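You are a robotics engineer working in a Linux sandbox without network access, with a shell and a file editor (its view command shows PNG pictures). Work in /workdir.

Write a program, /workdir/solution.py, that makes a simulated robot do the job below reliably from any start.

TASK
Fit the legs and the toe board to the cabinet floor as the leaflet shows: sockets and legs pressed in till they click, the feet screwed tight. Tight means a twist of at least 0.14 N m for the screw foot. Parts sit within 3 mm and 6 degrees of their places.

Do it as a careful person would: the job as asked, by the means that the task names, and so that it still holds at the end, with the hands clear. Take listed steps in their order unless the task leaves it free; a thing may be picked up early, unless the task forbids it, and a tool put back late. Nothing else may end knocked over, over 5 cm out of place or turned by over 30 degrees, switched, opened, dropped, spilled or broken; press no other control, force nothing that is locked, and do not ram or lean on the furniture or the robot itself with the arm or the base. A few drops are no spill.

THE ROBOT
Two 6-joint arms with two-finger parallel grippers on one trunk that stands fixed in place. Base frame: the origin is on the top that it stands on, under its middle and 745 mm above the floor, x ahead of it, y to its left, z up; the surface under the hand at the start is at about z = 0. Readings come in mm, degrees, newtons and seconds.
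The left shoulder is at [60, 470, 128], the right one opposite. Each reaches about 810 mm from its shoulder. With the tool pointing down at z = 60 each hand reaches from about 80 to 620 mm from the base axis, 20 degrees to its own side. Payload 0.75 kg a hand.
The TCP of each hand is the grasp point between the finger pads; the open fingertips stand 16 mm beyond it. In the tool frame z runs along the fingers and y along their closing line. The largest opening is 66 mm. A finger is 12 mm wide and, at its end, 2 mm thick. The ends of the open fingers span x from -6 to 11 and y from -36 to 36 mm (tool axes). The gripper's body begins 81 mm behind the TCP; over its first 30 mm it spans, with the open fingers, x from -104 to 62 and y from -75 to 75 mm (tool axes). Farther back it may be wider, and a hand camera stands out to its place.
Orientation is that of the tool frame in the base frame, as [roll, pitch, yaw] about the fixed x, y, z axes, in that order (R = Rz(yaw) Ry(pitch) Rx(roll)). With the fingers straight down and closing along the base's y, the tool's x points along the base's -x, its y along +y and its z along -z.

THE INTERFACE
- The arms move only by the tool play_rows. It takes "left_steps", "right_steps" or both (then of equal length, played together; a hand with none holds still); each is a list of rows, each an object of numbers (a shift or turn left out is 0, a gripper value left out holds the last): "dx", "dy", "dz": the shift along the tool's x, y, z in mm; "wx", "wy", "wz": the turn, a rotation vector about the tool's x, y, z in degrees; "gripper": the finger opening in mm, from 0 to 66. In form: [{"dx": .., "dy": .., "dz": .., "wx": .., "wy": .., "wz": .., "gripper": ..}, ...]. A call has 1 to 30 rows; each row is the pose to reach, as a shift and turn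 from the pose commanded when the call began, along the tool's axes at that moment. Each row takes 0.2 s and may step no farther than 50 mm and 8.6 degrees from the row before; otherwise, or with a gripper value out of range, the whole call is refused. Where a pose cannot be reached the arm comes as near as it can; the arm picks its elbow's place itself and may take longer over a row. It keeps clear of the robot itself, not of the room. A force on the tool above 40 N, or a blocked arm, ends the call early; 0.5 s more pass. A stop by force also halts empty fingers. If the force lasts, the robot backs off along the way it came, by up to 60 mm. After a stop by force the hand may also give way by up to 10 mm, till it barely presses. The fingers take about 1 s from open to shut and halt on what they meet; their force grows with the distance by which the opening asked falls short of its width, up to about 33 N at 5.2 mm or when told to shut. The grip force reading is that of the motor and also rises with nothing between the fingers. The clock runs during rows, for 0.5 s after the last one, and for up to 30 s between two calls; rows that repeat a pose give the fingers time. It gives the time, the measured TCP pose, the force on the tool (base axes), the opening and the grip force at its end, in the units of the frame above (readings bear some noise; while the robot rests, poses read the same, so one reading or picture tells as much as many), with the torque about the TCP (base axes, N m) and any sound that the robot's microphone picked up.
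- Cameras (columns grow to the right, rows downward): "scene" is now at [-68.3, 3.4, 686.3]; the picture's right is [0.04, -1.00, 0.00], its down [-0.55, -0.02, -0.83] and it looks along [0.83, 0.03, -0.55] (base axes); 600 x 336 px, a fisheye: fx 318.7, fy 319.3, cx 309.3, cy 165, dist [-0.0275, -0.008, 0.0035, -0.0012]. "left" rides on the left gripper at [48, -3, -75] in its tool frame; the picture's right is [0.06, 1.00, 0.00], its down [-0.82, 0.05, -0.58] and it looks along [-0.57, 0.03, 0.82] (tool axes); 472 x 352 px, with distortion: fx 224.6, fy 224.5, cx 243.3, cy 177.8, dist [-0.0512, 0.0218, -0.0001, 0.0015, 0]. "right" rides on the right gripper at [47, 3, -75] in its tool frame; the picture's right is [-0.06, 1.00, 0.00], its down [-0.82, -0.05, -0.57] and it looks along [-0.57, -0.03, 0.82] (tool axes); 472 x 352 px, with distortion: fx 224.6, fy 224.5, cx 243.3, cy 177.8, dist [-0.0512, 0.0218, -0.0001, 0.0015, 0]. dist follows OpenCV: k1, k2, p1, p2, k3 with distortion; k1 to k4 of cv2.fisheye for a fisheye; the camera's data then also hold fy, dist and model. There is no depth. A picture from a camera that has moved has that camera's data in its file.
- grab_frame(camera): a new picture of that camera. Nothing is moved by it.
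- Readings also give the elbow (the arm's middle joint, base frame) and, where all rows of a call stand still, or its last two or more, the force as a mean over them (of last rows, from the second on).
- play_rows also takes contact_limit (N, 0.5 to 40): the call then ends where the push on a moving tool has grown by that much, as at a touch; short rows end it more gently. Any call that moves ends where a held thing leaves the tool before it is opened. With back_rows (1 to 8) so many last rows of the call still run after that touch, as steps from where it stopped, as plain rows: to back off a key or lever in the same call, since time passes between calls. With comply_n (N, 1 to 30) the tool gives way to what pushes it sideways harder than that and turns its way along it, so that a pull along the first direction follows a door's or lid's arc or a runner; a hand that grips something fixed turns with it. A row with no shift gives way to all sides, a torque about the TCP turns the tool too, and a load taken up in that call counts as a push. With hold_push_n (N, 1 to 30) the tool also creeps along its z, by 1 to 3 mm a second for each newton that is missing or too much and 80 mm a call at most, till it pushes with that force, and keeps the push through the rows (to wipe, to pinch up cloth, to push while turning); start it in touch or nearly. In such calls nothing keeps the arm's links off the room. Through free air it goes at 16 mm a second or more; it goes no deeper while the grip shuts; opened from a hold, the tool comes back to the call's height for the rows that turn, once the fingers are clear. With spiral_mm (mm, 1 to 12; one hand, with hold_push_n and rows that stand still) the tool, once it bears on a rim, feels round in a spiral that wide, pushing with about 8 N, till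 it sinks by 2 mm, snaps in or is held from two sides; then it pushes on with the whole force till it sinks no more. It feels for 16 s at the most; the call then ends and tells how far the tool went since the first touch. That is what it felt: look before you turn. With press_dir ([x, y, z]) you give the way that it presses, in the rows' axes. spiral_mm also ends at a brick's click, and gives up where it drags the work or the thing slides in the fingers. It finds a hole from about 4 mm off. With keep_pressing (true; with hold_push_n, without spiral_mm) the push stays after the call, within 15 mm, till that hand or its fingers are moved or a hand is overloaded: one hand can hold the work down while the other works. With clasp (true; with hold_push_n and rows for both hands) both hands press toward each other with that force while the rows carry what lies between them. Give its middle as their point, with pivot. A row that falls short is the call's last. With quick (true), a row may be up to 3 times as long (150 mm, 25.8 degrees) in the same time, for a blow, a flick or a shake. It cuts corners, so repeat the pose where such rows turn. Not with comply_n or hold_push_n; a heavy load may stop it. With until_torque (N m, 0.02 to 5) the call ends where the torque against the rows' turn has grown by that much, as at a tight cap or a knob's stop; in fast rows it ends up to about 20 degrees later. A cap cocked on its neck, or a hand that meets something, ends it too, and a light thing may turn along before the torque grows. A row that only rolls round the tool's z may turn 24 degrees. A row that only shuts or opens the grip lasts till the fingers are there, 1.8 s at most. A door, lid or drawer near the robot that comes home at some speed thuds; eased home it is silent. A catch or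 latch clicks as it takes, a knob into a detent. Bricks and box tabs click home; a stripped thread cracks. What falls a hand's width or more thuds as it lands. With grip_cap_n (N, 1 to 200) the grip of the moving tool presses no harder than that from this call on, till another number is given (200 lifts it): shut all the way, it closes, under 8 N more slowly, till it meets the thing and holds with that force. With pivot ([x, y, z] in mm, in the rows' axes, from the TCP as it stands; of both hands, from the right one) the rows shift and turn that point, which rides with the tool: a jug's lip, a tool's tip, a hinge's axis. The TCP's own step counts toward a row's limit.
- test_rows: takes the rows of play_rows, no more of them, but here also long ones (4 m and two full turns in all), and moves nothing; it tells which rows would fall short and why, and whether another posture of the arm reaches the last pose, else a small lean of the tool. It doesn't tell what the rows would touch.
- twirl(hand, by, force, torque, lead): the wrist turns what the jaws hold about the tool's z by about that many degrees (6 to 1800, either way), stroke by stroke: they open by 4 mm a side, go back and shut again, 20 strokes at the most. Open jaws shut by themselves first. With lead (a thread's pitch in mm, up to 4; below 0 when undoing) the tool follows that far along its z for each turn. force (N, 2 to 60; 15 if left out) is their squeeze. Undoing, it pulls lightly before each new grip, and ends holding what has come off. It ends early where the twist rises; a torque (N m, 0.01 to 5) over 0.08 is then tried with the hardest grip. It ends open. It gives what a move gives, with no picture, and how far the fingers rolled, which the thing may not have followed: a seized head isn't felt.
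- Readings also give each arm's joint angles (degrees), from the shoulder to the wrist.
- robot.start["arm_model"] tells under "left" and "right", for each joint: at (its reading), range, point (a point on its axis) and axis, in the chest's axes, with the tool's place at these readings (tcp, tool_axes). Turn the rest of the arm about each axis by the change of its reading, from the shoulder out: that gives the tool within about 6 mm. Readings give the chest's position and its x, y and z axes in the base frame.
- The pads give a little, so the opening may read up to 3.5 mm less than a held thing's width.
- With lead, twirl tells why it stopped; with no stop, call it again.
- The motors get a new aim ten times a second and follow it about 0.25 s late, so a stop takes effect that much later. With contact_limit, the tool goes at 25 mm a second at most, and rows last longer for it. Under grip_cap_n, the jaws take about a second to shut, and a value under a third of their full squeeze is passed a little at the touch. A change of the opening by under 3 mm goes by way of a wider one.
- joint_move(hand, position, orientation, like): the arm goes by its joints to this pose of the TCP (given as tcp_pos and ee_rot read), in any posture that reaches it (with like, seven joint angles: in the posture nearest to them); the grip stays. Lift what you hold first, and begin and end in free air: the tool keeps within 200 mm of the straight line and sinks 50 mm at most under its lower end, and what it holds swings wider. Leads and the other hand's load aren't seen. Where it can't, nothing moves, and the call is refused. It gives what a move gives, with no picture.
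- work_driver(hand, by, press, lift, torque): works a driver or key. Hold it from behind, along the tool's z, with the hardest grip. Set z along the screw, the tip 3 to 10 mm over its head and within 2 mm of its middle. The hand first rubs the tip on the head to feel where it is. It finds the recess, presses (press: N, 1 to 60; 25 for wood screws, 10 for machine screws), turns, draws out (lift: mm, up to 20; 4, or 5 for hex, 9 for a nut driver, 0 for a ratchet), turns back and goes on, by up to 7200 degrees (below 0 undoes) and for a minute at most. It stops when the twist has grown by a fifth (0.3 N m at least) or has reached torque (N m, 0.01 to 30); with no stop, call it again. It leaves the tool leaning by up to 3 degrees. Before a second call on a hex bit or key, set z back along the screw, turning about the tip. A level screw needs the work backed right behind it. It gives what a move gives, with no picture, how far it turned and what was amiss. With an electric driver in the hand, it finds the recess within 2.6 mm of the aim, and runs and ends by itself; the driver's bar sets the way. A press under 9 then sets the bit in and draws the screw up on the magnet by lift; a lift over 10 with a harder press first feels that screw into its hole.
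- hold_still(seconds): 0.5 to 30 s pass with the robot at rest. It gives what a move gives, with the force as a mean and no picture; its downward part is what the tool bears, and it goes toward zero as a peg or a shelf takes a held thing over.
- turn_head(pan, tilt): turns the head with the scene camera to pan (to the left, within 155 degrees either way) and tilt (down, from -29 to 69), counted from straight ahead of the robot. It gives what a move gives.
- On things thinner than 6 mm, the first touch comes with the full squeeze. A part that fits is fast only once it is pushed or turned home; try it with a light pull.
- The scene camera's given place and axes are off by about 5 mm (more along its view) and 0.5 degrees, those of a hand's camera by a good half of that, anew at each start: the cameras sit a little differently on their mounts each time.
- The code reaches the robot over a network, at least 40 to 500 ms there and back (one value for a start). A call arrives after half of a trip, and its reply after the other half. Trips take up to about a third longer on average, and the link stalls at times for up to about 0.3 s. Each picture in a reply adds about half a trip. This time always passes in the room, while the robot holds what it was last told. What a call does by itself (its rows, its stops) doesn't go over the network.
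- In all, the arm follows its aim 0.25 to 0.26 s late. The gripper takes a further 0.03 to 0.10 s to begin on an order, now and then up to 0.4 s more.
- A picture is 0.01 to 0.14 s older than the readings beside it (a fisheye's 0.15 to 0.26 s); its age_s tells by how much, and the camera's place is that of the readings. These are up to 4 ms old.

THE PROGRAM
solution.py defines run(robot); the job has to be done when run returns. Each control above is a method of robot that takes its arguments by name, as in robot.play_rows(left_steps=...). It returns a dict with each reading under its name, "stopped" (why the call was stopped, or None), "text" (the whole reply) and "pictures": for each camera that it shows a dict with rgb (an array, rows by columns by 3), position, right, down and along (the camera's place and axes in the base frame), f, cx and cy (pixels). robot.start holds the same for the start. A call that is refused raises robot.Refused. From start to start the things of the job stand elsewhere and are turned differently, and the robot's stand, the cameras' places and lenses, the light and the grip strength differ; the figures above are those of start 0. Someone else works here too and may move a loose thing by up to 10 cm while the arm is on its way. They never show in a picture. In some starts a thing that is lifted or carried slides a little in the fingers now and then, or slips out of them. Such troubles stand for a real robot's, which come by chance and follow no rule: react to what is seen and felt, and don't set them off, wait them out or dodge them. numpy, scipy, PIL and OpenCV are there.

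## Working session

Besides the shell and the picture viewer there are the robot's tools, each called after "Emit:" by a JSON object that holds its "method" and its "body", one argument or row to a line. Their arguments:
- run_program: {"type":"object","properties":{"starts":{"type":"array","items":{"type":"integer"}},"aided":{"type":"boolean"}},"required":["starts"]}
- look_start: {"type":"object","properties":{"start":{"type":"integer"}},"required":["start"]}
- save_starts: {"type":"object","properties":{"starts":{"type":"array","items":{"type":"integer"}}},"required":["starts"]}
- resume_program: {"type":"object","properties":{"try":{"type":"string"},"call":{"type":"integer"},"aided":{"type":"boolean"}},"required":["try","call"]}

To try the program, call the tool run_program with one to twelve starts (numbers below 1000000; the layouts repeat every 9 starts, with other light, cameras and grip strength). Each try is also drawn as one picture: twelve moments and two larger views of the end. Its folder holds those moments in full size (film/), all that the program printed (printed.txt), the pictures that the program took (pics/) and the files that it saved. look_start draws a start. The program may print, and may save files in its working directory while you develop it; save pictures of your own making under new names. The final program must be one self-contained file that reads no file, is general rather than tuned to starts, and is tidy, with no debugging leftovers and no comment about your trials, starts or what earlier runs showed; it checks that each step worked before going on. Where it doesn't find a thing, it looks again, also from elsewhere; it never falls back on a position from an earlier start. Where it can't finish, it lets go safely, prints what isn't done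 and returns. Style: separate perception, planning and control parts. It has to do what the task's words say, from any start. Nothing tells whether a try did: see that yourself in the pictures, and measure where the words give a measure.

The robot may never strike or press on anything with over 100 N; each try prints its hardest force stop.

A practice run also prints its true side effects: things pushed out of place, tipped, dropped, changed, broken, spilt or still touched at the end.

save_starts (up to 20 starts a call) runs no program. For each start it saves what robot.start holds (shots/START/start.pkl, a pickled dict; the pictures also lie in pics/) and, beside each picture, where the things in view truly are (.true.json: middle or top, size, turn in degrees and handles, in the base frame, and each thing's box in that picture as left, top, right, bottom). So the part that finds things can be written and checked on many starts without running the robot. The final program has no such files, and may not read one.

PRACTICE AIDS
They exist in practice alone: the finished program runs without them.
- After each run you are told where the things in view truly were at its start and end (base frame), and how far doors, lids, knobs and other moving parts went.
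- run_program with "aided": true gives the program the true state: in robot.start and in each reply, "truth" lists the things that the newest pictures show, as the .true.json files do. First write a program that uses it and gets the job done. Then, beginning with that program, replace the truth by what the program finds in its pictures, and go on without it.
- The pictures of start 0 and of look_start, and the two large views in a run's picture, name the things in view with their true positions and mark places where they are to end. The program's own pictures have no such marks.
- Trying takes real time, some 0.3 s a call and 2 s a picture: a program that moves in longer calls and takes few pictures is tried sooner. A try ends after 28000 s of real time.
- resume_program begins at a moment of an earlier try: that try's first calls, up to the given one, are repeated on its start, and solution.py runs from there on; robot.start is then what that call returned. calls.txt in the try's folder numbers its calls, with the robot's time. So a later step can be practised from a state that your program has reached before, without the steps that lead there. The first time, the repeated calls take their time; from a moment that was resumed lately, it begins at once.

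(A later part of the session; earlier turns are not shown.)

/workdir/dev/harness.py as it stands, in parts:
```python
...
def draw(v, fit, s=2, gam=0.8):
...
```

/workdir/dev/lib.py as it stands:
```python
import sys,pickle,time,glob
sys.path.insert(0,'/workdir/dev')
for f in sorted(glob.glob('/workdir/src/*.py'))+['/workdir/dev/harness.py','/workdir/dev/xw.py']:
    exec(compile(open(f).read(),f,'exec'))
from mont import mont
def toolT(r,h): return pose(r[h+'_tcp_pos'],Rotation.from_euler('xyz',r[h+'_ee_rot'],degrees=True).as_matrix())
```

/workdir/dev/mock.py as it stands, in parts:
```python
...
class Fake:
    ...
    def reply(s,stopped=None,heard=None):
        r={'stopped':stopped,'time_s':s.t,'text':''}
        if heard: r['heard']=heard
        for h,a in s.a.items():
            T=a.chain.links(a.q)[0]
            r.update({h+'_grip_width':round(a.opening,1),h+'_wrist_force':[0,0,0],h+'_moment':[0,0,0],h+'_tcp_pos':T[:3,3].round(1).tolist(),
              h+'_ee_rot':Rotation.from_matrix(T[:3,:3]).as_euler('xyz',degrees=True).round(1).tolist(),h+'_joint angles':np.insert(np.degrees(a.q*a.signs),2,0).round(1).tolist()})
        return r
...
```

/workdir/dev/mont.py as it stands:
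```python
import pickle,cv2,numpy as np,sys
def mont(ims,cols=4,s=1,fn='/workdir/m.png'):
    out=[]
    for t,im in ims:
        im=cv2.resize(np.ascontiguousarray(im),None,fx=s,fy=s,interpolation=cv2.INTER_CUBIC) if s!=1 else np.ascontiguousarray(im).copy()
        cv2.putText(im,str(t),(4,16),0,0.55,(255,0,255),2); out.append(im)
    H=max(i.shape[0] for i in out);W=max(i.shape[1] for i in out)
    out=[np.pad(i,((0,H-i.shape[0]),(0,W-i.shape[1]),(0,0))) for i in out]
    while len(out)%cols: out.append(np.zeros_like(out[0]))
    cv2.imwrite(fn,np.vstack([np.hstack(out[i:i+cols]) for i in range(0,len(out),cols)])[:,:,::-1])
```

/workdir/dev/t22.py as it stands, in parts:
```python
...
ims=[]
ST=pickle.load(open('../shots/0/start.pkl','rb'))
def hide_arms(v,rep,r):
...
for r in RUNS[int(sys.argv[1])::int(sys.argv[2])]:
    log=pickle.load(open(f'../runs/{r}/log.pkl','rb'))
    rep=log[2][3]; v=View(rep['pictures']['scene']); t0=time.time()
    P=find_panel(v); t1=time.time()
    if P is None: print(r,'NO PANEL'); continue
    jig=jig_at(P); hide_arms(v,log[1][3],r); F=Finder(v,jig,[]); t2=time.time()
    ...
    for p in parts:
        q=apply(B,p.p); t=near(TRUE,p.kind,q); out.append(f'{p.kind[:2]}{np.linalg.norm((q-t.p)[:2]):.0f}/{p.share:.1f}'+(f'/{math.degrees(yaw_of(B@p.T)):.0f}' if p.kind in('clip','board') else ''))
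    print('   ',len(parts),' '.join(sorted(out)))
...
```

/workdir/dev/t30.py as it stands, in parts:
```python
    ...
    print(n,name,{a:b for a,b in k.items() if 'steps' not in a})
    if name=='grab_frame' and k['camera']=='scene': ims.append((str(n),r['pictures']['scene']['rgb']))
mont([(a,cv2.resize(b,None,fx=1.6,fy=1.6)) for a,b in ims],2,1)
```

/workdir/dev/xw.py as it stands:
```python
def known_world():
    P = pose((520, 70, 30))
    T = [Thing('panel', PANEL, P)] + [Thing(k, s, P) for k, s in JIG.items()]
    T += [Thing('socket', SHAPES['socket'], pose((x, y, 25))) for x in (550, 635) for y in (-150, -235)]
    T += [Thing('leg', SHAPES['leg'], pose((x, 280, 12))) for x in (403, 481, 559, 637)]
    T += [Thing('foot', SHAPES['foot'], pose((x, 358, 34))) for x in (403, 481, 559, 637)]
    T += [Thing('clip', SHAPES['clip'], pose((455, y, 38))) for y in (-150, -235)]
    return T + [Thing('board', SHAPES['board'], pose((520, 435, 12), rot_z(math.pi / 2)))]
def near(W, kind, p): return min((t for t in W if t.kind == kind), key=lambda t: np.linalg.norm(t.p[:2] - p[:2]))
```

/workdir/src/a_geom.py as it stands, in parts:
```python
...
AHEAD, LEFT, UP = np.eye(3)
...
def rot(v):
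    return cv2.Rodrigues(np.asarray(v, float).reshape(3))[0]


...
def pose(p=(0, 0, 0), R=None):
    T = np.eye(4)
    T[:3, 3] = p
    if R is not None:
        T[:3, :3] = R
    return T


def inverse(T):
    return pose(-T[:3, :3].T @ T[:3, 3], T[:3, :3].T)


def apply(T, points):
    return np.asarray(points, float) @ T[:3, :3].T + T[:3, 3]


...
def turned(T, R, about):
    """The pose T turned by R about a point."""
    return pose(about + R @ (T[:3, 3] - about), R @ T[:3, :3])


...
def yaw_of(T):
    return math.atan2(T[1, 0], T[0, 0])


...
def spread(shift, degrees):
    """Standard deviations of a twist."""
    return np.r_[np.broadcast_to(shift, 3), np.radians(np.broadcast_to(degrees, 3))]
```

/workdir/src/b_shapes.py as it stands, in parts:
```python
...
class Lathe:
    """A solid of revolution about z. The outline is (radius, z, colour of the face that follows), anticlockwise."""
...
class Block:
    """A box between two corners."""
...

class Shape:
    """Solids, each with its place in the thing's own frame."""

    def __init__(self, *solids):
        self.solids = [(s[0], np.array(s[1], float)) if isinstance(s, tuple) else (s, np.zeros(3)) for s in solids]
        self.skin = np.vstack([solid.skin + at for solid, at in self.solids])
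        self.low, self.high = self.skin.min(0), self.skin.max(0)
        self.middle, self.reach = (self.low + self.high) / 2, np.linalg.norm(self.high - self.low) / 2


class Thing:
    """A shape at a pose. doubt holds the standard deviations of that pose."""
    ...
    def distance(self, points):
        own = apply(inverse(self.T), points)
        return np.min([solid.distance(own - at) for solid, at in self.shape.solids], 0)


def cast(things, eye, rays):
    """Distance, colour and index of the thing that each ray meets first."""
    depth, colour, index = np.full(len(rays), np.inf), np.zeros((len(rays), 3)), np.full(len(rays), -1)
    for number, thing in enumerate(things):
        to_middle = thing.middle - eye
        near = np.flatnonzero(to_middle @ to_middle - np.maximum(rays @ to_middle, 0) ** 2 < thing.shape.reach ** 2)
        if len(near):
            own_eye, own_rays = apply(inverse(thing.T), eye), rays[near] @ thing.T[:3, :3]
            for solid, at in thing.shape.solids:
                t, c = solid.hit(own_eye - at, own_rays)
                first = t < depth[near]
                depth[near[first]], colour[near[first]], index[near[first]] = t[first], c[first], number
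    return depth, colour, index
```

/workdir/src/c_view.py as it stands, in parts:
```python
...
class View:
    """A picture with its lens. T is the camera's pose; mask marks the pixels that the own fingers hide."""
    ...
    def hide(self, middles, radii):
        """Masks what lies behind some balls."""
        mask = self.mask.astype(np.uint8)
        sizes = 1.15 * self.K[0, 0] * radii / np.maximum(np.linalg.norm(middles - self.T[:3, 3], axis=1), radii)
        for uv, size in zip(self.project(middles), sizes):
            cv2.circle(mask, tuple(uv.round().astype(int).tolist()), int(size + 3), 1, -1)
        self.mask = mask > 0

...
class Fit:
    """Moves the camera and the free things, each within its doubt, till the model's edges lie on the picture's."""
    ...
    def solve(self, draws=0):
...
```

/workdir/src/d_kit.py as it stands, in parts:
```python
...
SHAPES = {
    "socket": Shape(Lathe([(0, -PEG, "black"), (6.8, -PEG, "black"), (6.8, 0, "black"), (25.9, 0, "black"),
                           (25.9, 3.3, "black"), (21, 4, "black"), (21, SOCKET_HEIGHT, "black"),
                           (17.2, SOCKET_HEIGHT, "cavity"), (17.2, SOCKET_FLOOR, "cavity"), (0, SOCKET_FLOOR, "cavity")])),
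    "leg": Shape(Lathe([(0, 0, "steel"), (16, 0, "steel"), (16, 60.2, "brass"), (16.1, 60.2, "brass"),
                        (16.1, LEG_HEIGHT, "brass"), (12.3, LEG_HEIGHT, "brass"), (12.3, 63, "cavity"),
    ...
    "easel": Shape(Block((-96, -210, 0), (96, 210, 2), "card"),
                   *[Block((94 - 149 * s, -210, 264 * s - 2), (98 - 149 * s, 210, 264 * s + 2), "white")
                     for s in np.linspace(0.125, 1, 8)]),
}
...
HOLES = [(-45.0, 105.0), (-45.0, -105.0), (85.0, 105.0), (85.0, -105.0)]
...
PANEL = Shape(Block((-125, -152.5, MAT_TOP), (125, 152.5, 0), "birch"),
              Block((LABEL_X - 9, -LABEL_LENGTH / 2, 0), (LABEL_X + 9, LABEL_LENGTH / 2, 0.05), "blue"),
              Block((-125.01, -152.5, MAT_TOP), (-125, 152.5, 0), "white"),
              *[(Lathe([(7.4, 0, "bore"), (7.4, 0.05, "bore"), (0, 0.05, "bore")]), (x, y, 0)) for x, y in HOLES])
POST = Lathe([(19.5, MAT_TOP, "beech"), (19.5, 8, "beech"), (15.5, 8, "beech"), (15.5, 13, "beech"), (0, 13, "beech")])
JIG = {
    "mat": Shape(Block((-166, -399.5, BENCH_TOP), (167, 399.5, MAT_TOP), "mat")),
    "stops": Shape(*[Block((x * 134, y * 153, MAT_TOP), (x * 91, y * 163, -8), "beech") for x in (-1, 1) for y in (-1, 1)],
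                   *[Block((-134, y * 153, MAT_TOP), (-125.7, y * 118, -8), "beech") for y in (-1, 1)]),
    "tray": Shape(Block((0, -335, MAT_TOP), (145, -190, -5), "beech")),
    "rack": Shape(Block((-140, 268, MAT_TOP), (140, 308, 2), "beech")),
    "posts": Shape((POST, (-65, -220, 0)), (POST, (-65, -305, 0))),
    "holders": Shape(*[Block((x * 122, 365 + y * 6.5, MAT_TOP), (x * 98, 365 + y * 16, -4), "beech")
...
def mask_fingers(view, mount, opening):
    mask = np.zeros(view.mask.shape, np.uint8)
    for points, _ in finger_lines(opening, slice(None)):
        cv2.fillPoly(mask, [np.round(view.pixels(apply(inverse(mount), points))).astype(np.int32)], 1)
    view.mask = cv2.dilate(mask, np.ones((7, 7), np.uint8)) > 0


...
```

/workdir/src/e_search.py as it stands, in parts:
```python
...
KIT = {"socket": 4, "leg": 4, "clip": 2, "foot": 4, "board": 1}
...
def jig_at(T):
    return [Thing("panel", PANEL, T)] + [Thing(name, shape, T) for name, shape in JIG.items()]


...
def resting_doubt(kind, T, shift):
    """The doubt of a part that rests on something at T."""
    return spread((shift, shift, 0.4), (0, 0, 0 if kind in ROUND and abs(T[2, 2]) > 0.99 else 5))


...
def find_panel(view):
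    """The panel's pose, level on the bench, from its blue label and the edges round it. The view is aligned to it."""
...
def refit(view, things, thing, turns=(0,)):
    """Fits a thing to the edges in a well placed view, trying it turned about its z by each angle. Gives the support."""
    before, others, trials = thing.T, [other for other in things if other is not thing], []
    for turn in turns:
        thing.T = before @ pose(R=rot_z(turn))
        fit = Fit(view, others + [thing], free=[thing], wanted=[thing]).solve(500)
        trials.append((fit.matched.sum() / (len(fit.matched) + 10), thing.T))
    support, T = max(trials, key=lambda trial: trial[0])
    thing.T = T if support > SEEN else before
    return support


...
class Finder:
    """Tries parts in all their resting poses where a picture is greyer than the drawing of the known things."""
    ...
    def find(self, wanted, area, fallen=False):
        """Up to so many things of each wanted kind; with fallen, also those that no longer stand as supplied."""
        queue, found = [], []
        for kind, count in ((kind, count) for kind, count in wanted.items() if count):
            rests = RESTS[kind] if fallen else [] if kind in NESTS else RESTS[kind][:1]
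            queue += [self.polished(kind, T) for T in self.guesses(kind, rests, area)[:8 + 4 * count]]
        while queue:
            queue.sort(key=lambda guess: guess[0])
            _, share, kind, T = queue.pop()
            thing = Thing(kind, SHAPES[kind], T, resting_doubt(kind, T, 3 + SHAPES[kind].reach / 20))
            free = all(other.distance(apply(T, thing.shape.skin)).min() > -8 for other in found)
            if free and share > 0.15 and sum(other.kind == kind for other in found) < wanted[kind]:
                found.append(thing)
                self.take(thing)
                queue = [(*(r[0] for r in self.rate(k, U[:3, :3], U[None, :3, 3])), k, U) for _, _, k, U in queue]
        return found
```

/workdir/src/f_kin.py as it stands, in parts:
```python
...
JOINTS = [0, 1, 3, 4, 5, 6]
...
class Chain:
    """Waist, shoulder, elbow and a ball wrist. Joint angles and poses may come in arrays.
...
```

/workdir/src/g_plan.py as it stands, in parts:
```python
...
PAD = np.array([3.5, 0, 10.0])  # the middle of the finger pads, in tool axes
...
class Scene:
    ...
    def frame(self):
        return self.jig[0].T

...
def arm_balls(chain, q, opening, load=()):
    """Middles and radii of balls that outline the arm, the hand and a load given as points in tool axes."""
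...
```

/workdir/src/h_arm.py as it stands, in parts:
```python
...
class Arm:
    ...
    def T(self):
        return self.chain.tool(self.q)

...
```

```bash
cd /workdir && python3 - <<'EOF'
import re
p='src/e_search.py'; s=open(p).read()
s=s.replace('resting_doubt(kind, T, 3 + SHAPES[kind].reach / 20))','resting_doubt(kind, T, max(4, SHAPES[kind].reach / 7)))')
s=s.replace('wanted=[thing]).solve(500)','wanted=[thing]).solve(2000)')
open(p,'w').write(s)
EOF
cd dev && cat > t33.py <<'EOF'
exec(open('lib.py').read())
RUNS=sorted(r.split('/')[-1] for r in glob.glob('../runs/01[34]_start*'))
TRUE=known_world()[8:]
EY={0:25,1:58,2:20,3:-11,4:61,5:123,6:187,7:137,8:172}
ST=pickle.load(open('../shots/0/start.pkl','rb'))
for r in RUNS[int(sys.argv[1])::int(sys.argv[2])]:
    log=[e for e in pickle.load(open(f'../runs/{r}/log.pkl','rb')) if e[1]!='state']
    i=[k for k,e in enumerate(log) if e[1]=='grab_frame' and e[2]['camera']=='scene'][0 if r[2]=='3' else 1]
    v=View(log[i][3]['pictures']['scene']); rep=log[i-1][3]; t0=time.time()
    for h,sg in (('left',np.ones(6)),('right',np.array([-1,1,1,-1,1,-1]))):
        c=Chain(ST,h); q=np.radians(rep[h+'_joint angles'])[JOINTS]*sg; m,rad=arm_balls(c,q,66.)
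        v.hide(np.vstack([m,c.shoulder-60*UP]),np.r_[rad+20,120])
    P=find_panel(v)
    if P is None: print(r,'NO PANEL'); continue
    jig=jig_at(P); F=Finder(v,jig,[])
    es=F.find({'easel':1},((50,-500),(400,500))); parts=F.find(KIT,((300,-420),(740,560)))
    for t in es+parts: refit(v,jig+es+parts,t,(0,math.pi) if t in es else (0,))
    B=pose((520,70,30))@inverse(P)
    out=[]
    for p in parts:
        q=apply(B,p.p); t=near(TRUE,p.kind,q); out.append(f'{p.kind[:2]}{np.linalg.norm((q-t.p)[:2]):.0f}')
    print(r,round(time.time()-t0,1),[(apply(B,e.p).round()[:2]-[175,EY[int(r.split('start')[1])%9]],round(math.degrees(yaw_of(B@e.T)))) for e in es],len(parts),' '.join(sorted(out)))
EOF
(OMP_NUM_THREADS=1 python3 t33.py 0 2 & OMP_NUM_THREADS=1 python3 t33.py 1 2; wait)
```

```text
013_start1 2.4 [(array([-1., -1.]), 3)] 15 bo5 cl1 cl2 fo0 fo1 fo1 fo1 le1 le1 le1 le2 so0 so0 so0 so1
013_start16 2.3 [(array([-1.,  0.]), 2)] 15 bo8 cl2 cl2 fo1 fo1 fo1 fo2 le1 le1 le1 le2 so1 so1 so2 so2
013_start2 2.3 [(array([-1., -1.]), -1)] 15 bo1 cl1 cl1 fo0 fo1 fo1 fo2 le0 le2 le2 le2 so0 so1 so2 so2
013_start3 2.2 [(array([-1., -1.]), -1)] 13 bo5 cl2 cl3 fo0 fo1 fo1 fo1 le1 le1 le2 le2 so0 so1
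013_start5 1.8 [(array([-5., -1.]), 4)] 10 cl3 cl3 fo0 fo1 le1 le2 so0 so0 so0 so2
013_start8 2.4 [(array([-3., -1.]), 0)] 15 bo2 cl2 cl2 fo1 fo1 fo1 fo1 le1 le1 le1 le1 so1 so1 so1 so2
014_start1 2.6 [(array([-1., -1.]), 3)] 15 bo6 cl2 cl2 fo0 fo1 fo1 fo1 le1 le1 le1 le2 so1 so1 so1 so1
014_start5 2.0 [(array([-5., -1.]), 3)] 13 cl1 cl2 fo0 fo1 fo1 fo1 le1 le1 le2 so1 so1 so1 so1
014_start8 2.4 [(array([-3., -1.]), 0)] 15 bo2 cl2 cl3 fo0 fo0 fo0 fo1 le1 le1 le1 le1 so1 so1 so1 so1
013_start0 2.4 [(array([-2., -1.]), 0)] 15 bo1 cl2 cl2 fo0 fo1 fo1 fo1 le1 le2 le2 le2 so1 so1 so1 so2
013_start15 2.3 [(array([ 2., -1.]), -2)] 15 bo7 cl2 cl2 fo0 fo1 fo1 fo1 le1 le1 le1 le2 so1 so1 so1 so2
013_start17 2.4 [(array([-4.,  0.]), 180)] 15 bo3 cl2 cl2 fo1 fo1 fo2 fo3 le1 le1 le1 le2 so1 so1 so1 so1
013_start23 2.4 [(array([-8., -1.]), 3)] 15 bo3 cl2 cl2 fo0 fo1 fo1 fo1 le1 le2 le2 le3 so0 so0 so1 so1
013_start4 2.1 [(array([5., 0.]), -1)] 15 bo2 cl2 cl2 fo0 fo1 fo1 fo1 le0 le1 le1 le1 so1 so1 so11 so3
013_start7 2.2 [(array([-6.,  0.]), 1)] 15 bo2 cl1 cl2 fo1 fo1 fo1 fo1 le1 le1 le1 le1 so1 so1 so1 so2
014_start0 2.5 [(array([-2., -1.]), 0)] 15 bo0 cl2 cl2 fo0 fo0 fo1 fo1 le1 le1 le1 le2 so1 so2 so2 so2
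014_start2 2.2 [(array([-1.,  0.]), -1)] 15 bo6 cl2 cl2 fo1 fo1 fo1 fo2 le0 le1 le1 le1 so1 so1 so1 so2
014_start6 2.2 [(array([ 6., -1.]), -1)] 15 bo5 cl2 cl2 fo0 fo0 fo1 fo1 le1 le1 le2 le2 so1 so1 so1 so1
```

```bash
cd /workdir/dev && sed -e 's/^    for t in es+parts: refit.*/    e=es[0]; T0=e.T; o=[]\n    for turn in (0,math.pi):\n        e.T=T0; s=refit(v,jig+es,e,(turn,)); o.append((round(s,2),round(math.degrees(yaw_of(e.T))),round(Finder(v,jig,[]).rate("easel",e.T[:3,:3],e.p[None])[0][0])))\n    print(r,round(math.degrees(yaw_of(T0))),o); continue/' -e 's/; parts=F.find(KIT.*//' t33.py > t34.py && (OMP_NUM_THREADS=1 python3 t34.py 0 2 & OMP_NUM_THREADS=1 python3 t34.py 1 2; wait)
```

```text
013_start1 3 [(np.float64(0.84), 2, 95074), (np.float64(0.28), 3, 97537)]
013_start16 1 [(np.float64(0.55), 1, 92947), (np.float64(0.32), 1, 95822)]
013_start2 178 [(np.float64(0.25), 178, 81551), (np.float64(0.77), -1, 91611)]
013_start3 -1 [(np.float64(0.88), -1, 97443), (np.float64(0.3), -1, 99376)]
013_start5 13 [(np.float64(0.6), 4, 39465), (np.float64(0.27), 13, 30325)]
013_start8 0 [(np.float64(0.59), 0, 105434), (np.float64(0.36), 180, 88225)]
014_start1 3 [(np.float64(0.7), 2, 98075), (np.float64(0.26), 3, 98832)]
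014_start5 6 [(np.float64(0.58), 3, 35414), (np.float64(0.28), 6, 36896)]
014_start8 2 [(np.float64(0.59), 0, 103080), (np.float64(0.18), 2, 104087)]
013_start0 -1 [(np.float64(0.55), -1, 86068), (np.float64(0.32), -1, 90480)]
013_start15 177 [(np.float64(0.25), 177, 77105), (np.float64(0.47), -1, 85840)]
013_start17 7 [(np.float64(0.34), 0, 79855), (np.float64(0.37), 180, 66279)]
013_start23 4 [(np.float64(0.65), 3, 104985), (np.float64(0.25), 4, 104831)]
013_start4 -2 [(np.float64(0.72), -1, 49915), (np.float64(0.28), -2, 51898)]
013_start7 1 [(np.float64(0.58), 1, 88669), (np.float64(0.29), 1, 91156)]
014_start0 -1 [(np.float64(0.6), -1, 85080), (np.float64(0.29), -1, 87354)]
014_start2 -176 [(np.float64(0.28), -176, 82139), (np.float64(0.38), -1, 92012)]
014_start6 -3 [(np.float64(0.58), -1, 77408), (np.float64(0.25), -3, 77188)]
```

```bash
cd /workdir && python3 - <<'EOF'
p='src/b_shapes.py'; s=open(p).read()
s=s.replace('''class Shape:
    """Solids, each with its place in the thing's own frame."""

    def __init__(self, *solids):
        self.solids = [(s[0], np.array(s[1], float)) if isinstance(s, tuple) else (s, np.zeros(3)) for s in solids]
        self.skin = np.vstack([solid.skin + at for solid, at in self.solids])
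''','''class Placed:
    """A solid that is shifted and turned."""

    def __init__(self, solid, p, R=None):
        self.solid, self.T, self.back = solid, pose(p, R), inverse(pose(p, R))
        self.skin = apply(self.T, solid.skin)

    def distance(self, points):
        return self.solid.distance(apply(self.back, points))

    def hit(self, eye, rays):
        return self.solid.hit(apply(self.back, eye), rays @ self.T[:3, :3])

    def edges(self, eye, step):
        points, tangents = self.solid.edges(apply(self.back, eye), step)
        return apply(self.T, points), tangents @ self.back[:3, :3]


class Shape:
    """The solids of a thing, in its own frame."""

    def __init__(self, *solids):
        self.solids, self.skin = solids, np.vstack([solid.skin for solid in solids])
''')
s=s.replace("[solid.distance(own - at) for solid, at in self.shape.solids]","[solid.distance(own) for solid in self.shape.solids]")
s=s.replace('''            for solid, at in thing.shape.solids:
                t, c = solid.hit(own_eye - at, own_rays)''','''            for solid in thing.shape.solids:
                t, c = solid.hit(own_eye, own_rays)''')
open(p,'w').write(s)
p='src/c_view.py'; s=open(p).read()
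s=s.replace('''                for solid, at in thing.shape.solids:
                    p, t = solid.edges(own_eye - at, step)
                    local.append(p + at), tangents''','''                for solid in thing.shape.solids:
                    p, t = solid.edges(own_eye, step)
                    local.append(p), tangents''')
open(p,'w').write(s)
p='src/d_kit.py'; s=open(p).read()
s=s.replace('''                   *[Block((94 - 149 * s, -210, 264 * s - 2), (98 - 149 * s, 210, 264 * s + 2), "white")
                     for s in np.linspace(0.125, 1, 8)]),''','''                   Placed(Block((-2, -210, 4), (2, 210, 305), "white"), (96, 0, 0), rot([0, -0.514, 0]))),''')
s=s.replace('''*[(Lathe([(7.4, 0, "bore"), (7.4, 0.05, "bore"), (0, 0.05, "bore")]), (x, y, 0)) for x, y in HOLES]''','''*[Placed(Lathe([(7.4, 0, "bore"), (7.4, 0.05, "bore"), (0, 0.05, "bore")]), (x, y, 0)) for x, y in HOLES]''')
s=s.replace('Shape((POST, (-65, -220, 0)), (POST, (-65, -305, 0)))','Shape(Placed(POST, (-65, -220, 0)), Placed(POST, (-65, -305, 0)))')
open(p,'w').write(s)
EOF
cd dev && cat > t35.py <<'EOF'
exec(open('lib.py').read())
def state_view(run,n):
    log=pickle.load(open(f'/workdir/runs/{run}/log.pkl','rb'))
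    r=[e for e in log if e[0]==n]; pic=[e for e in r if e[1]=='grab_frame'][0][3]; st=[e for e in r if e[1]=='state'][0][3]
    v=View(pic['pictures'][st['hand']]); v.T=st['cam']; mask_fingers(v,st['mount'],st['opening'])
    W=[Thing(k,{**SHAPES,**JIG,'panel':PANEL}[k],T) for k,T in st['W']]
    return v,W,st,pic
if __name__=='__main__' and len(sys.argv)>1:
  ims=[]
  for n in (197,198,213):
    v,W,st,pic=state_view('014_start0',n)
    clip=[t for t in W if t.kind=='clip' and t.p[2]>50][0]; T0=clip.T
    clip.doubt=spread(1,(1,1,8)); o=[]
    for a in range(-60,61,20):
        clip.T=T0; s=refit(v,W,clip,(math.radians(a),)); o.append((a,round(s,2),round(math.degrees(yaw_of(clip.T)))))
    print(n,o)
    clip.T=T0; refit(v,W,clip,np.radians(np.arange(0,360,20)))
    ims.append((str(n),draw(v,Fit(v,W,wanted=[clip]).solve())))
  mont(ims,3,0.7)
EOF
python3 t35.py 1
```

```text
197 [(-60, np.float64(0.0), 0), (-40, np.float64(0.0), 0), (-20, np.float64(0.0), 0), (0, np.float64(0.0), 0), (20, np.float64(0.0), 0), (40, np.float64(0.0), 0), (60, np.float64(0.0), 0)]
198 [(-60, np.float64(0.0), 0), (-40, np.float64(0.0), 0), (-20, np.float64(0.0), 0), (0, np.float64(0.0), 0), (20, np.float64(0.0), 0), (40, np.float64(0.0), 0), (60, np.float64(0.0), 0)]
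213 [(-60, np.float64(0.53), -48), (-40, np.float64(0.55), -48), (-20, np.float64(0.32), 0), (0, np.float64(0.36), -3), (20, np.float64(0.48), 19), (40, np.float64(0.49), 40), (60, np.float64(0.43), 60)]
```

View /workdir/m.png

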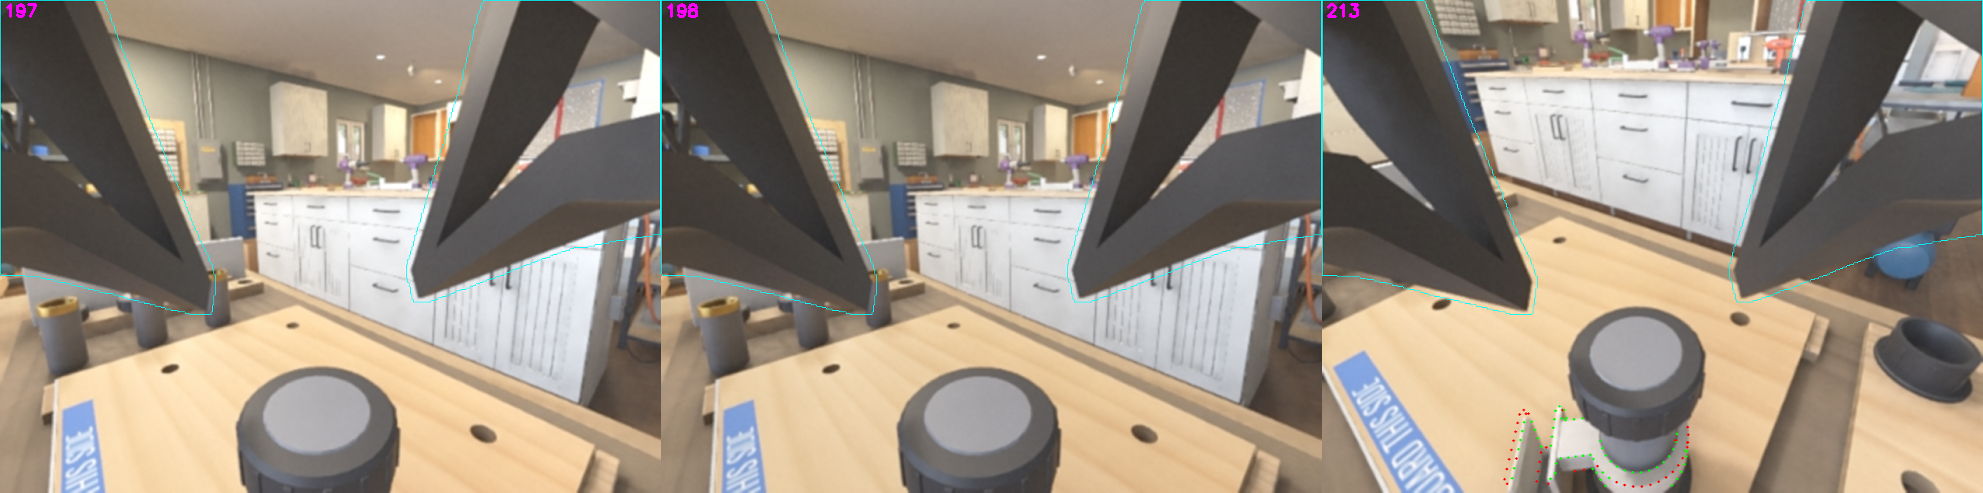

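```bash
cd /workdir/dev && cat > t36.py <<'EOF'
import re,numpy as np,pickle
exec(open('lib.py').read())
for s in (0,2,8):
    run=f'014_start{s}'; log={e[0]:e for e in pickle.load(open(f'../runs/{run}/log.pkl','rb')) if e[1]!='state'}
    L=open(f'../runs/{run}/printed.txt').read().split('\n'); o=[]
    for i,l in enumerate(L):
        if 'stroke>' in l:
            n=int(L[i-1].split()[0]); r=log[n][3]; T=toolT(r,'right'); F=np.array(r['right_wrist_force']); M=np.array(r['right_moment'])
            Ma=M+np.cross(-T[:3,:3]@PAD,F)/1000
            o.append(f"p{l.split('push ')[1].split()[0]}:{M[2]:.2f}/{Ma[2]:.2f}/{(M@T[:3,2]):.2f}")
    print(run,' '.join(o))
EOF
python3 t36.py; cat mock.py; cat ../src/f_kin.py
```

```text
014_start0 p0:0.23/0.29/-0.08 p0:0.20/0.26/-0.19 p0:0.24/0.31/-0.20 p0:0.24/0.31/-0.18 p0:0.17/0.18/-0.21 p0:0.21/0.28/-0.12 p0:0.21/0.28/-0.17 p0:0.22/0.26/-0.02 p12:0.29/0.30/-0.11 p16:0.39/0.41/-0.15 p20:0.36/0.38/-0.06 p24:0.38/0.40/-0.07 p24:0.35/0.37/-0.01 p24:-0.20/-0.20/0.05
014_start2 p0:0.17/0.26/0.15 p0:0.23/0.31/0.11 p0:0.14/0.23/0.13 p0:0.15/0.23/0.19 p0:0.15/0.23/0.13 p0:0.18/0.27/0.10 p0:0.17/0.26/0.11 p0:0.16/0.25/0.08 p0:0.20/0.28/0.12 p0:0.18/0.25/0.15 p0:0.17/0.25/0.09 p0:0.19/0.27/0.07 p0:0.22/0.31/0.13 p0:0.17/0.25/0.22 p0:0.20/0.29/0.05 p0:0.07/0.07/0.06 p12:0.30/0.34/0.23 p16:0.34/0.39/0.03 p20:0.30/0.37/0.05 p24:0.38/0.45/0.03 p24:0.31/0.37/0.10 p24:0.40/0.46/0.13
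014_start8 p0:0.19/0.29/0.00 p0:0.22/0.31/0.08 p0:0.21/0.30/0.06 p0:0.22/0.31/0.09 p0:0.22/0.31/0.10 p0:0.24/0.33/0.11 p0:0.25/0.34/0.06 p0:0.21/0.30/0.13 p0:0.27/0.36/0.01 p0:0.23/0.32/0.08 p0:0.21/0.30/0.16 p0:0.19/0.28/0.09 p0:0.22/0.31/0.09 p0:0.08/0.08/0.07 p12:0.25/0.29/0.00 p16:0.30/0.34/0.08 p20:0.25/0.29/0.05 p24:0.32/0.37/0.13 p24:0.29/0.34/0.11 p24:0.37/0.43/0.10
"""usage: mock.py extra.py start [slip spec]; runs in /tmp/mock/000_startN"""
import sys,os,pickle,glob,time
d=f'/tmp/mock/000_start{sys.argv[2]}'; os.makedirs(d,exist_ok=True); [os.remove(f) for f in glob.glob(d+'/*')]
for f in sorted(glob.glob('/workdir/src/*.py'))+['/workdir/dev/harness.py','/workdir/dev/trace.py','/workdir/dev/xw.py',sys.argv[1]]:
    exec(compile(open(f).read(),f,'exec'))
os.chdir(d)
NAMES={'socket':'leg socket','leg':'cabinet leg','foot':'screw foot','clip':'toe clip','board':'short toe board'}
class Fake:
    class Refused(Exception): pass
    def __init__(s,seed,events):
        s.start=pickle.load(open('/workdir/shots/0/start.pkl','rb')); s.rng=np.random.default_rng(seed); s.t=0; s.events=events; s.carry=0
        s.W=known_world()+[Thing('easel',SHAPES['easel'],pose((177,{6:187,8:172}.get(seed%9,25),0)))]
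        s.a={h:Arm(s,h) for h in ('left','right')}; s.true={h:Chain(s.start,h) for h in s.a}; s.held={h:None for h in s.a}; s.fixed=set()
        for h,a in s.a.items(): s.true[h].errors=s.rng.normal(size=18)*Chain.FIRST_DOUBT*np.r_[np.ones(12)*0.5,np.zeros(6)]
        s.head=(2.1,33.5); s.start['pictures']={k:dict(v) for k,v in s.start['pictures'].items()}
    def reply(s,stopped=None,heard=None):
        r={'stopped':stopped,'time_s':s.t,'text':''}
        if heard: r['heard']=heard
        for h,a in s.a.items():
            T=a.chain.links(a.q)[0]
            r.update({h+'_grip_width':round(a.opening,1),h+'_wrist_force':[0,0,0],h+'_moment':[0,0,0],h+'_tcp_pos':T[:3,3].round(1).tolist(),
              h+'_ee_rot':Rotation.from_matrix(T[:3,:3]).as_euler('xyz',degrees=True).round(1).tolist(),h+'_joint angles':np.insert(np.degrees(a.q*a.signs),2,0).round(1).tolist()})
        return r
    def floor(s,th):
        """lowest origin z, and whether that is a seat"""
        for hx,hy in HOLES:
            c=np.array([520+hx+(CHANNEL_X if th.kind=='board' else 0),70+(0 if th.kind=='board' else hy)]); H=HANDLING[th.kind]; off=np.linalg.norm(th.p[:2]-c)
            if off<2.5 or off<8 and th.p[2]<30+H.seat+H.entry-3 or th in s.fixed and off<20: return 30+H.seat-getattr(th,'down',0),True
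            if off<10: return 30+H.seat+H.entry,False
        top,i=tops_under(s.W[:8],th.p[None,:2]); nest=NESTS.get(th.kind,('',0))
        return top[0]+(nest[1] if s.W[i[0]].kind==nest[0] and th.T[2,2]>0.95 else stand_height(th.kind,th.T[:3,:3])),False
    def drop(s,h,rest=None,shift=(0,0),yaw=0):
        th=s.held[h][0]; s.held[h]=None
        if rest is not None:
            th.T=pose(th.p+[*shift,0],attitude(rest,yaw)); top=tops_under(s.W[:8],th.middle[None,:2])[0][0]; th.T[2,3]=top+stand_height(th.kind,th.T[:3,:3]); return
        z,seat=s.floor(th)
        if th.T[2,2]>0.97: th.T=pose(th.p,swing(th.T[:3,2],UP)@th.T[:3,:3])
        th.T[2,3]=z
        if seat: s.fixed.add(th)
        elif th.kind=='clip' and th.T[2,2]>0.99: th.T=th.T@TIPPING['clip']
    def play_rows(s,until_torque=None,**k):
        h='left' if 'left_steps' in k else 'right'; a=s.a[h]; rows=k[h+'_steps']; O=a.chain.links(a.aim)[0]; heard=None; prev=O; assert 0<len(rows)<=30
        for n,r in enumerate(rows):
            T=O@pose([r['dx'],r['dy'],r['dz']],rot(np.radians([r['wx'],r['wy'],r['wz']]))); g=gap(T,prev); prev=T
            if np.linalg.norm(g[:3])>50 or np.degrees(np.linalg.norm(g[3:]))>8.6: raise s.Refused('row too long')
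            a.aim=a.chain.solve(T); assert np.isfinite(a.aim).all(); s.t+=0.2
            load=a.chain.weight_torques(a.aim); play=(a.PLAY+a.PLAY_UNDER_LOAD*np.abs(load))*s.rng.uniform(0.8,1.2,6); eq=a.aim+a.SAG*load
            a.q=np.clip(a.q,eq-play,eq+play); tool=s.true[h].tool(a.q)
            if s.held[h]:
                th,H=s.held[h]; old=th.T; th.T=tool@H; z,seat=s.floor(th)
                if th in s.fixed and th.kind=='foot':
                    th.down=min(8.5,getattr(th,'down',0)-wrap(yaw_of(th.T)-yaw_of(old))/2/math.pi*3); th.T[2,3]=113-th.down
                    if until_torque and th.down>=8.5 and n>3: a.aim=a.q.copy(); return s.reply('torque')
                elif th.p[2]<z:
                    if seat and z-th.p[2]>8 and th.kind in('socket','leg') and th not in s.fixed: heard='snap'; s.fixed.add(th)
                    a.q=s.true[h].solve(shifted(tool,(z-th.p[2])*UP)); th.T[2,3]=z
                ev=s.events.get(s.carry)
                if ev and np.linalg.norm(th.p-s.origin)>ev[0]:
                    del s.events[s.carry]
                    if ev[1]=='slide': s.held[h]=(th,nudged(H,np.array(ev[2])))
                    else: s.drop(h,*ev[1:]); a.opening=0; a.aim=a.q.copy(); print('DROPPED',th.kind,th.p); return s.reply('the held thing left the tool')
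                others=[t for t in s.W if t is not th]
            else: others=s.W
            m,rad=arm_balls(s.true[h],a.q,a.opening); c=clearance(m,rad,others)
            if c<-2 and not getattr(s,'warned',0)>s.t-3: print('   COLLISION',h,round(float(c),1),[t.kind for t in others if clearance(m,rad,[t])<-2],tool[:3,3]); s.warned=s.t
            if 'gripper' in r:
                if r['gripper']<5 and not s.held[h]:
                    c=[t for t in s.W[8:-1] if t.distance(apply(tool,PAD))<1]; a.opening=0; s.t+=1
                    if c:
                        th=c[0]; H=inverse(tool)@th.T; H[1,3]-=apply(H,HANDLING[th.kind].pinch*UP)[1]; s.held[h]=(th,H); a.opening=HANDLING[th.kind].width-1; s.origin=th.p.copy(); s.carry+=th not in s.fixed
                elif r['gripper']>=5:
                    if s.held[h]: s.drop(h); s.t+=1
                    a.opening=r['gripper']
        s.t+=0.8; return s.reply(heard=heard)
    def joint_move(s,hand,position,orientation,like):
        a=s.a[hand]; a.aim=a.chain.solve(pose(position,Rotation.from_euler('xyz',orientation,degrees=True).as_matrix())); s.t+=1; return s.reply()
    def turn_head(s,pan,tilt): s.head=(pan,tilt); s.t+=1; return s.reply()
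    def hold_still(s,seconds): s.t+=seconds; return s.reply()
    def grab_frame(s,camera):
        p=dict(s.start['pictures'][camera]); s.t+=0.4
        if camera=='scene':
            R=rot_z(math.radians(s.head[0]))@rot([0,math.radians(s.head[1]),0])@np.array([[0,0,1],[-1,0,0],[0,-1,0.]]); C=pose(p['position'],R); true=nudged(C,np.r_[3,-4,2,0.005,-0.006,0.004])
        else: a=s.a[camera]; C=a.chain.links(a.q)[0]@a.read_mount; true=s.true[camera].tool(a.q)@a.read_mount
        p.update(position=C[:3,3],right=C[:3,0],down=C[:3,1],along=C[:3,2]); v=View(p); v.T=true
        k=1 if camera=='scene' else 2; u,w=np.meshgrid(np.arange(0,v.width,k)+(k-1)/2,np.arange(0,v.height,k)+(k-1)/2)
        _,c,i=cast(s.W,true[:3,3],v.rays(np.stack([u,w],-1))); c[i<0]=(110,85,60); im=cv2.resize(c.reshape(*u.shape,3),(v.width,v.height))
        if camera!='scene':
            for pts,_ in finger_lines(a.opening,slice(None)): cv2.fillPoly(im,[np.round(v.pixels(apply(inverse(a.read_mount),pts))*16).astype(np.int32)],(46,45,46),cv2.LINE_AA,4)
        p['rgb']=np.clip(im+s.rng.normal(size=im.shape)*2,0,255).astype(np.uint8)
        return {'pictures':{camera:p},'truth':[dict(name=NAMES[t.kind],centre=t.middle.round().tolist(),yaw=round(math.degrees(yaw_of(t.T))),tilt=round(math.degrees(lean_of(t.T)))) for t in s.W[8:-1]]}
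F=Fake(int(sys.argv[2]),eval(sys.argv[3]) if len(sys.argv)>3 else {})
run(F)
print('END',[(t.kind[:2],*t.p.round().astype(int).tolist()) for t in F.W[8:-1]])
# ======================================================================================
# Planning: an arm's kinematics, as read and as the hand camera shows them to be
# ======================================================================================

JOINTS = [0, 1, 3, 4, 5, 6]
LEVER = np.array([1, 1, 1, 200, 200, 200.0])  # weighs turns against shifts


def dot(a, b):
    return (a * b).sum(-1)


def mix(a, b, angle):
    return a * np.cos(angle)[..., None] + b * np.sin(angle)[..., None]


class Chain:
    """Waist, shoulder, elbow and a ball wrist. Joint angles and poses may come in arrays.

    errors holds the joints' offsets, a twist of the tool and a twist of the shoulder; cov is their covariance.
    """

    FIRST_DOUBT = np.r_[np.radians([1.5, 0.7, 0.7, 3.5, 3.5, 3.5]), spread(3.5, 1.0), spread(8, 0.6)]
    DRIFT = np.r_[np.zeros(6), spread(0.2, 0.12), spread(0.5, 0.0)]

    def __init__(self, start, hand):
        model = start["arm_model"][hand]
        shoulder, elbow, wrist = np.array(model["point"])[[1, 3, 5]]
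        self.shoulder = shoulder + start["chest position"]
        self.upper, self.fore, self.reach = np.linalg.norm([elbow - shoulder, wrist - elbow, model["tcp"] - wrist], axis=1)
        self.bend = math.radians(model["at"][3]) - math.acos(unit(elbow - shoulder) @ unit(wrist - elbow))
        self.errors, self.cov = np.zeros(18), np.diag(self.FIRST_DOUBT ** 2)

    def links(self, q):
        """The tool's pose as the robot reads it, and each joint's point and axis."""
        waist, lift, fold, twist, pitch, roll = np.moveaxis(q, -1, 0)
        out, side = mix(AHEAD, LEFT, -waist), mix(LEFT, AHEAD, waist)
        fore, under = mix(UP, out, lift + fold), mix(out, -UP, lift + fold)
        elbow = self.shoulder + self.upper * mix(UP, out, lift + self.bend)
        wrist = elbow + self.fore * fore
        hinge = mix(side, under, twist)
        z = mix(fore, mix(under, -side, twist), pitch)
        y = mix(hinge, np.cross(hinge, z), roll)
        T = np.zeros(z.shape[:-1] + (4, 4))
        T[..., :3, :], T[..., 3, 3] = np.stack([np.cross(y, z), y, z, wrist + self.reach * z], -1), 1
        points = np.broadcast_arrays(self.shoulder, self.shoulder, elbow, wrist, wrist, wrist)
        return T, np.stack(points, -2), np.stack(np.broadcast_arrays(-UP, side, side, -fore, hinge, -z), -2)

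    def jacobian(self, q):
        T, points, axes = self.links(q)
        return T, np.vstack([np.cross(axes, T[:3, 3] - points).T, axes.T])

    def ends(self):
        base = nudged(pose(self.shoulder), self.errors[12:]) @ pose(-self.shoulder)
        return base, nudged(np.eye(4), self.errors[6:12])

    def tool(self, q):
        """Where the tool truly is at the joint readings q."""
        base, tip = self.ends()
        return base @ self.links(q + self.errors[:6])[0] @ tip

    def solve(self, T):
        """The joint readings, elbow up, at which the tool truly is at T; NaN where it is out of reach."""
        base, tip = self.ends()
        T = inverse(base) @ T @ inverse(tip)
        y, z = T[..., :3, 1], T[..., :3, 2]
        wrist = T[..., :3, 3] - self.reach * z - self.shoulder
        span, waist = np.linalg.norm(wrist, axis=-1), -np.arctan2(wrist[..., 1], wrist[..., 0])
        with np.errstate(invalid="ignore"):
            fold = self.bend + np.arccos((span ** 2 - self.upper ** 2 - self.fore ** 2) / (2 * self.upper * self.fore))
            rise = np.arccos((span ** 2 + self.upper ** 2 - self.fore ** 2) / (2 * self.upper * span))
        lift = np.arccos(wrist[..., 2] / span) - rise - self.bend
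        out, side = mix(AHEAD, LEFT, -waist), mix(LEFT, AHEAD, waist)
        fore, under = mix(UP, out, lift + fold), mix(out, -UP, lift + fold)
        twist, pitch = np.arctan2(-dot(z, side), dot(z, under)), np.arccos(np.clip(dot(z, fore), -1, 1))
        hinge = mix(side, under, twist)
        roll = np.arctan2(dot(y, np.cross(hinge, z)), dot(y, hinge))
        return np.stack([waist, lift, fold, twist, pitch, roll], -1) - self.errors[:6]

    def skeleton(self, q):
        """True places of the shoulder, the upper arm's knee, the elbow and the wrist."""
        q = q + self.errors[:6]
        points = self.links(q)[1][..., :4, :].copy()
        points[..., 1, :] += self.upper * math.cos(self.bend) * mix(UP, mix(AHEAD, LEFT, -q[..., 0]), q[..., 1])
        return apply(self.ends()[0], points)

    def slopes(self, q):
        T, J = self.jacobian(q + self.errors[:6])
        base = np.eye(6)
        base[:3, 3:] = np.cross(np.eye(3), T[:3, 3] - self.shoulder).T
        return np.hstack([J, np.kron(np.eye(2), T[:3, :3]), base])

    def tool_cov(self, q):
        H = self.slopes(q)
        return H @ self.cov @ H.T

    def drift(self, distance):
        self.cov += np.diag(self.DRIFT ** 2) * np.clip(distance / 150, 0.1, 1.0)

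    def learn(self, q, T, cov):
        """Takes in a fitted tool pose with its covariance; the fit began from tool(q) and tool_cov(q)."""
        before = self.tool_cov(q)
        gain = self.cov @ self.slopes(q).T @ np.linalg.inv(before)
        for _ in range(3):
            self.errors += gain @ gap(T, self.tool(q))
        self.cov -= gain @ (before - cov) @ gain.T

    def weight_torques(self, q):
        """About what gravity asks of each joint, in N m."""
        T, points, axes = self.links(q)
        elbow, wrist = points[2], points[4]
        middles = np.array([(self.shoulder + elbow) / 2, (2 * elbow + wrist) / 3, (elbow + 5 * wrist) / 6, T[:3, 3] - 115 * T[:3, 2]])
        masses = np.array([0.58, 0.36, 0.29, 0.65]) * (np.array([2, 3, 4, 6]) > np.arange(6)[:, None])
        arms = (masses[..., None] * (middles - points[:, None])).sum(1)
        return dot(np.cross(arms, -9.81e-3 * UP), axes)
```

```bash
cd /workdir/dev && python3 - <<'EOF'
import pickle,cv2
from mont import mont
log=pickle.load(open('../runs/014_start5/log.pkl','rb'))
print(log[-1][3]['text'][:900]); print(len(log[-1][2]['left_steps']))
mont([(f,cv2.imread('../runs/'+f)[:,:,::-1]) for f in ('014_start0/fit_0053.jpg','014_start0/fit_0059.jpg','014_start1/fit_0063.jpg','014_start5/fit_0089.jpg')],2,1)
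EOF
```

```text
time_s: 166.7
left_tcp_pos: [475.2, -35.8, 135.2]
left_ee_rot: [-176.4, 34.6, 142.0]
left_wrist_force: [6.6, -8.3, 1.3]
left_moment: [0.18, 0.1, 0.03]
left_grip_width: 0.0
left_gripper_force: 22.8
left_joint angles: [51.9, 41.0, 0.0, 52.1, -5.5, 52.5, 14.8]
left_elbow: [209.0, 280.1, 315.9]
right_tcp_pos: [392.2, -566.9, 248.8]
right_ee_rot: [179.4, 13.8, 160.0]
right_wrist_force: [1.5, -0.1, 1.8]
right_moment: [0.02, 0.28, 0.0]
right_grip_width: 65.8
right_gripper_force: 0.0
right_joint angles: [-16.0, -11.5, 0.0, 99.7, -0.4, 78.0, 3.9]
right_elbow: [58.8, -469.9, 433.9]
left joints allow a turn about the tool's z of: [190.0, -160.0]
chest position: [0.2, 0.1, 128.0]
chest axes: [[1.0, 0.0, 0.0], [0.0, 1.0, 0.0], [0.0, 0.0, 1.0]]
head pan, tilt: [-4.2, 45.6]
stopped in row 15 (left hand): the held thing left the tool; the commanded pose is now the measured one
17
```

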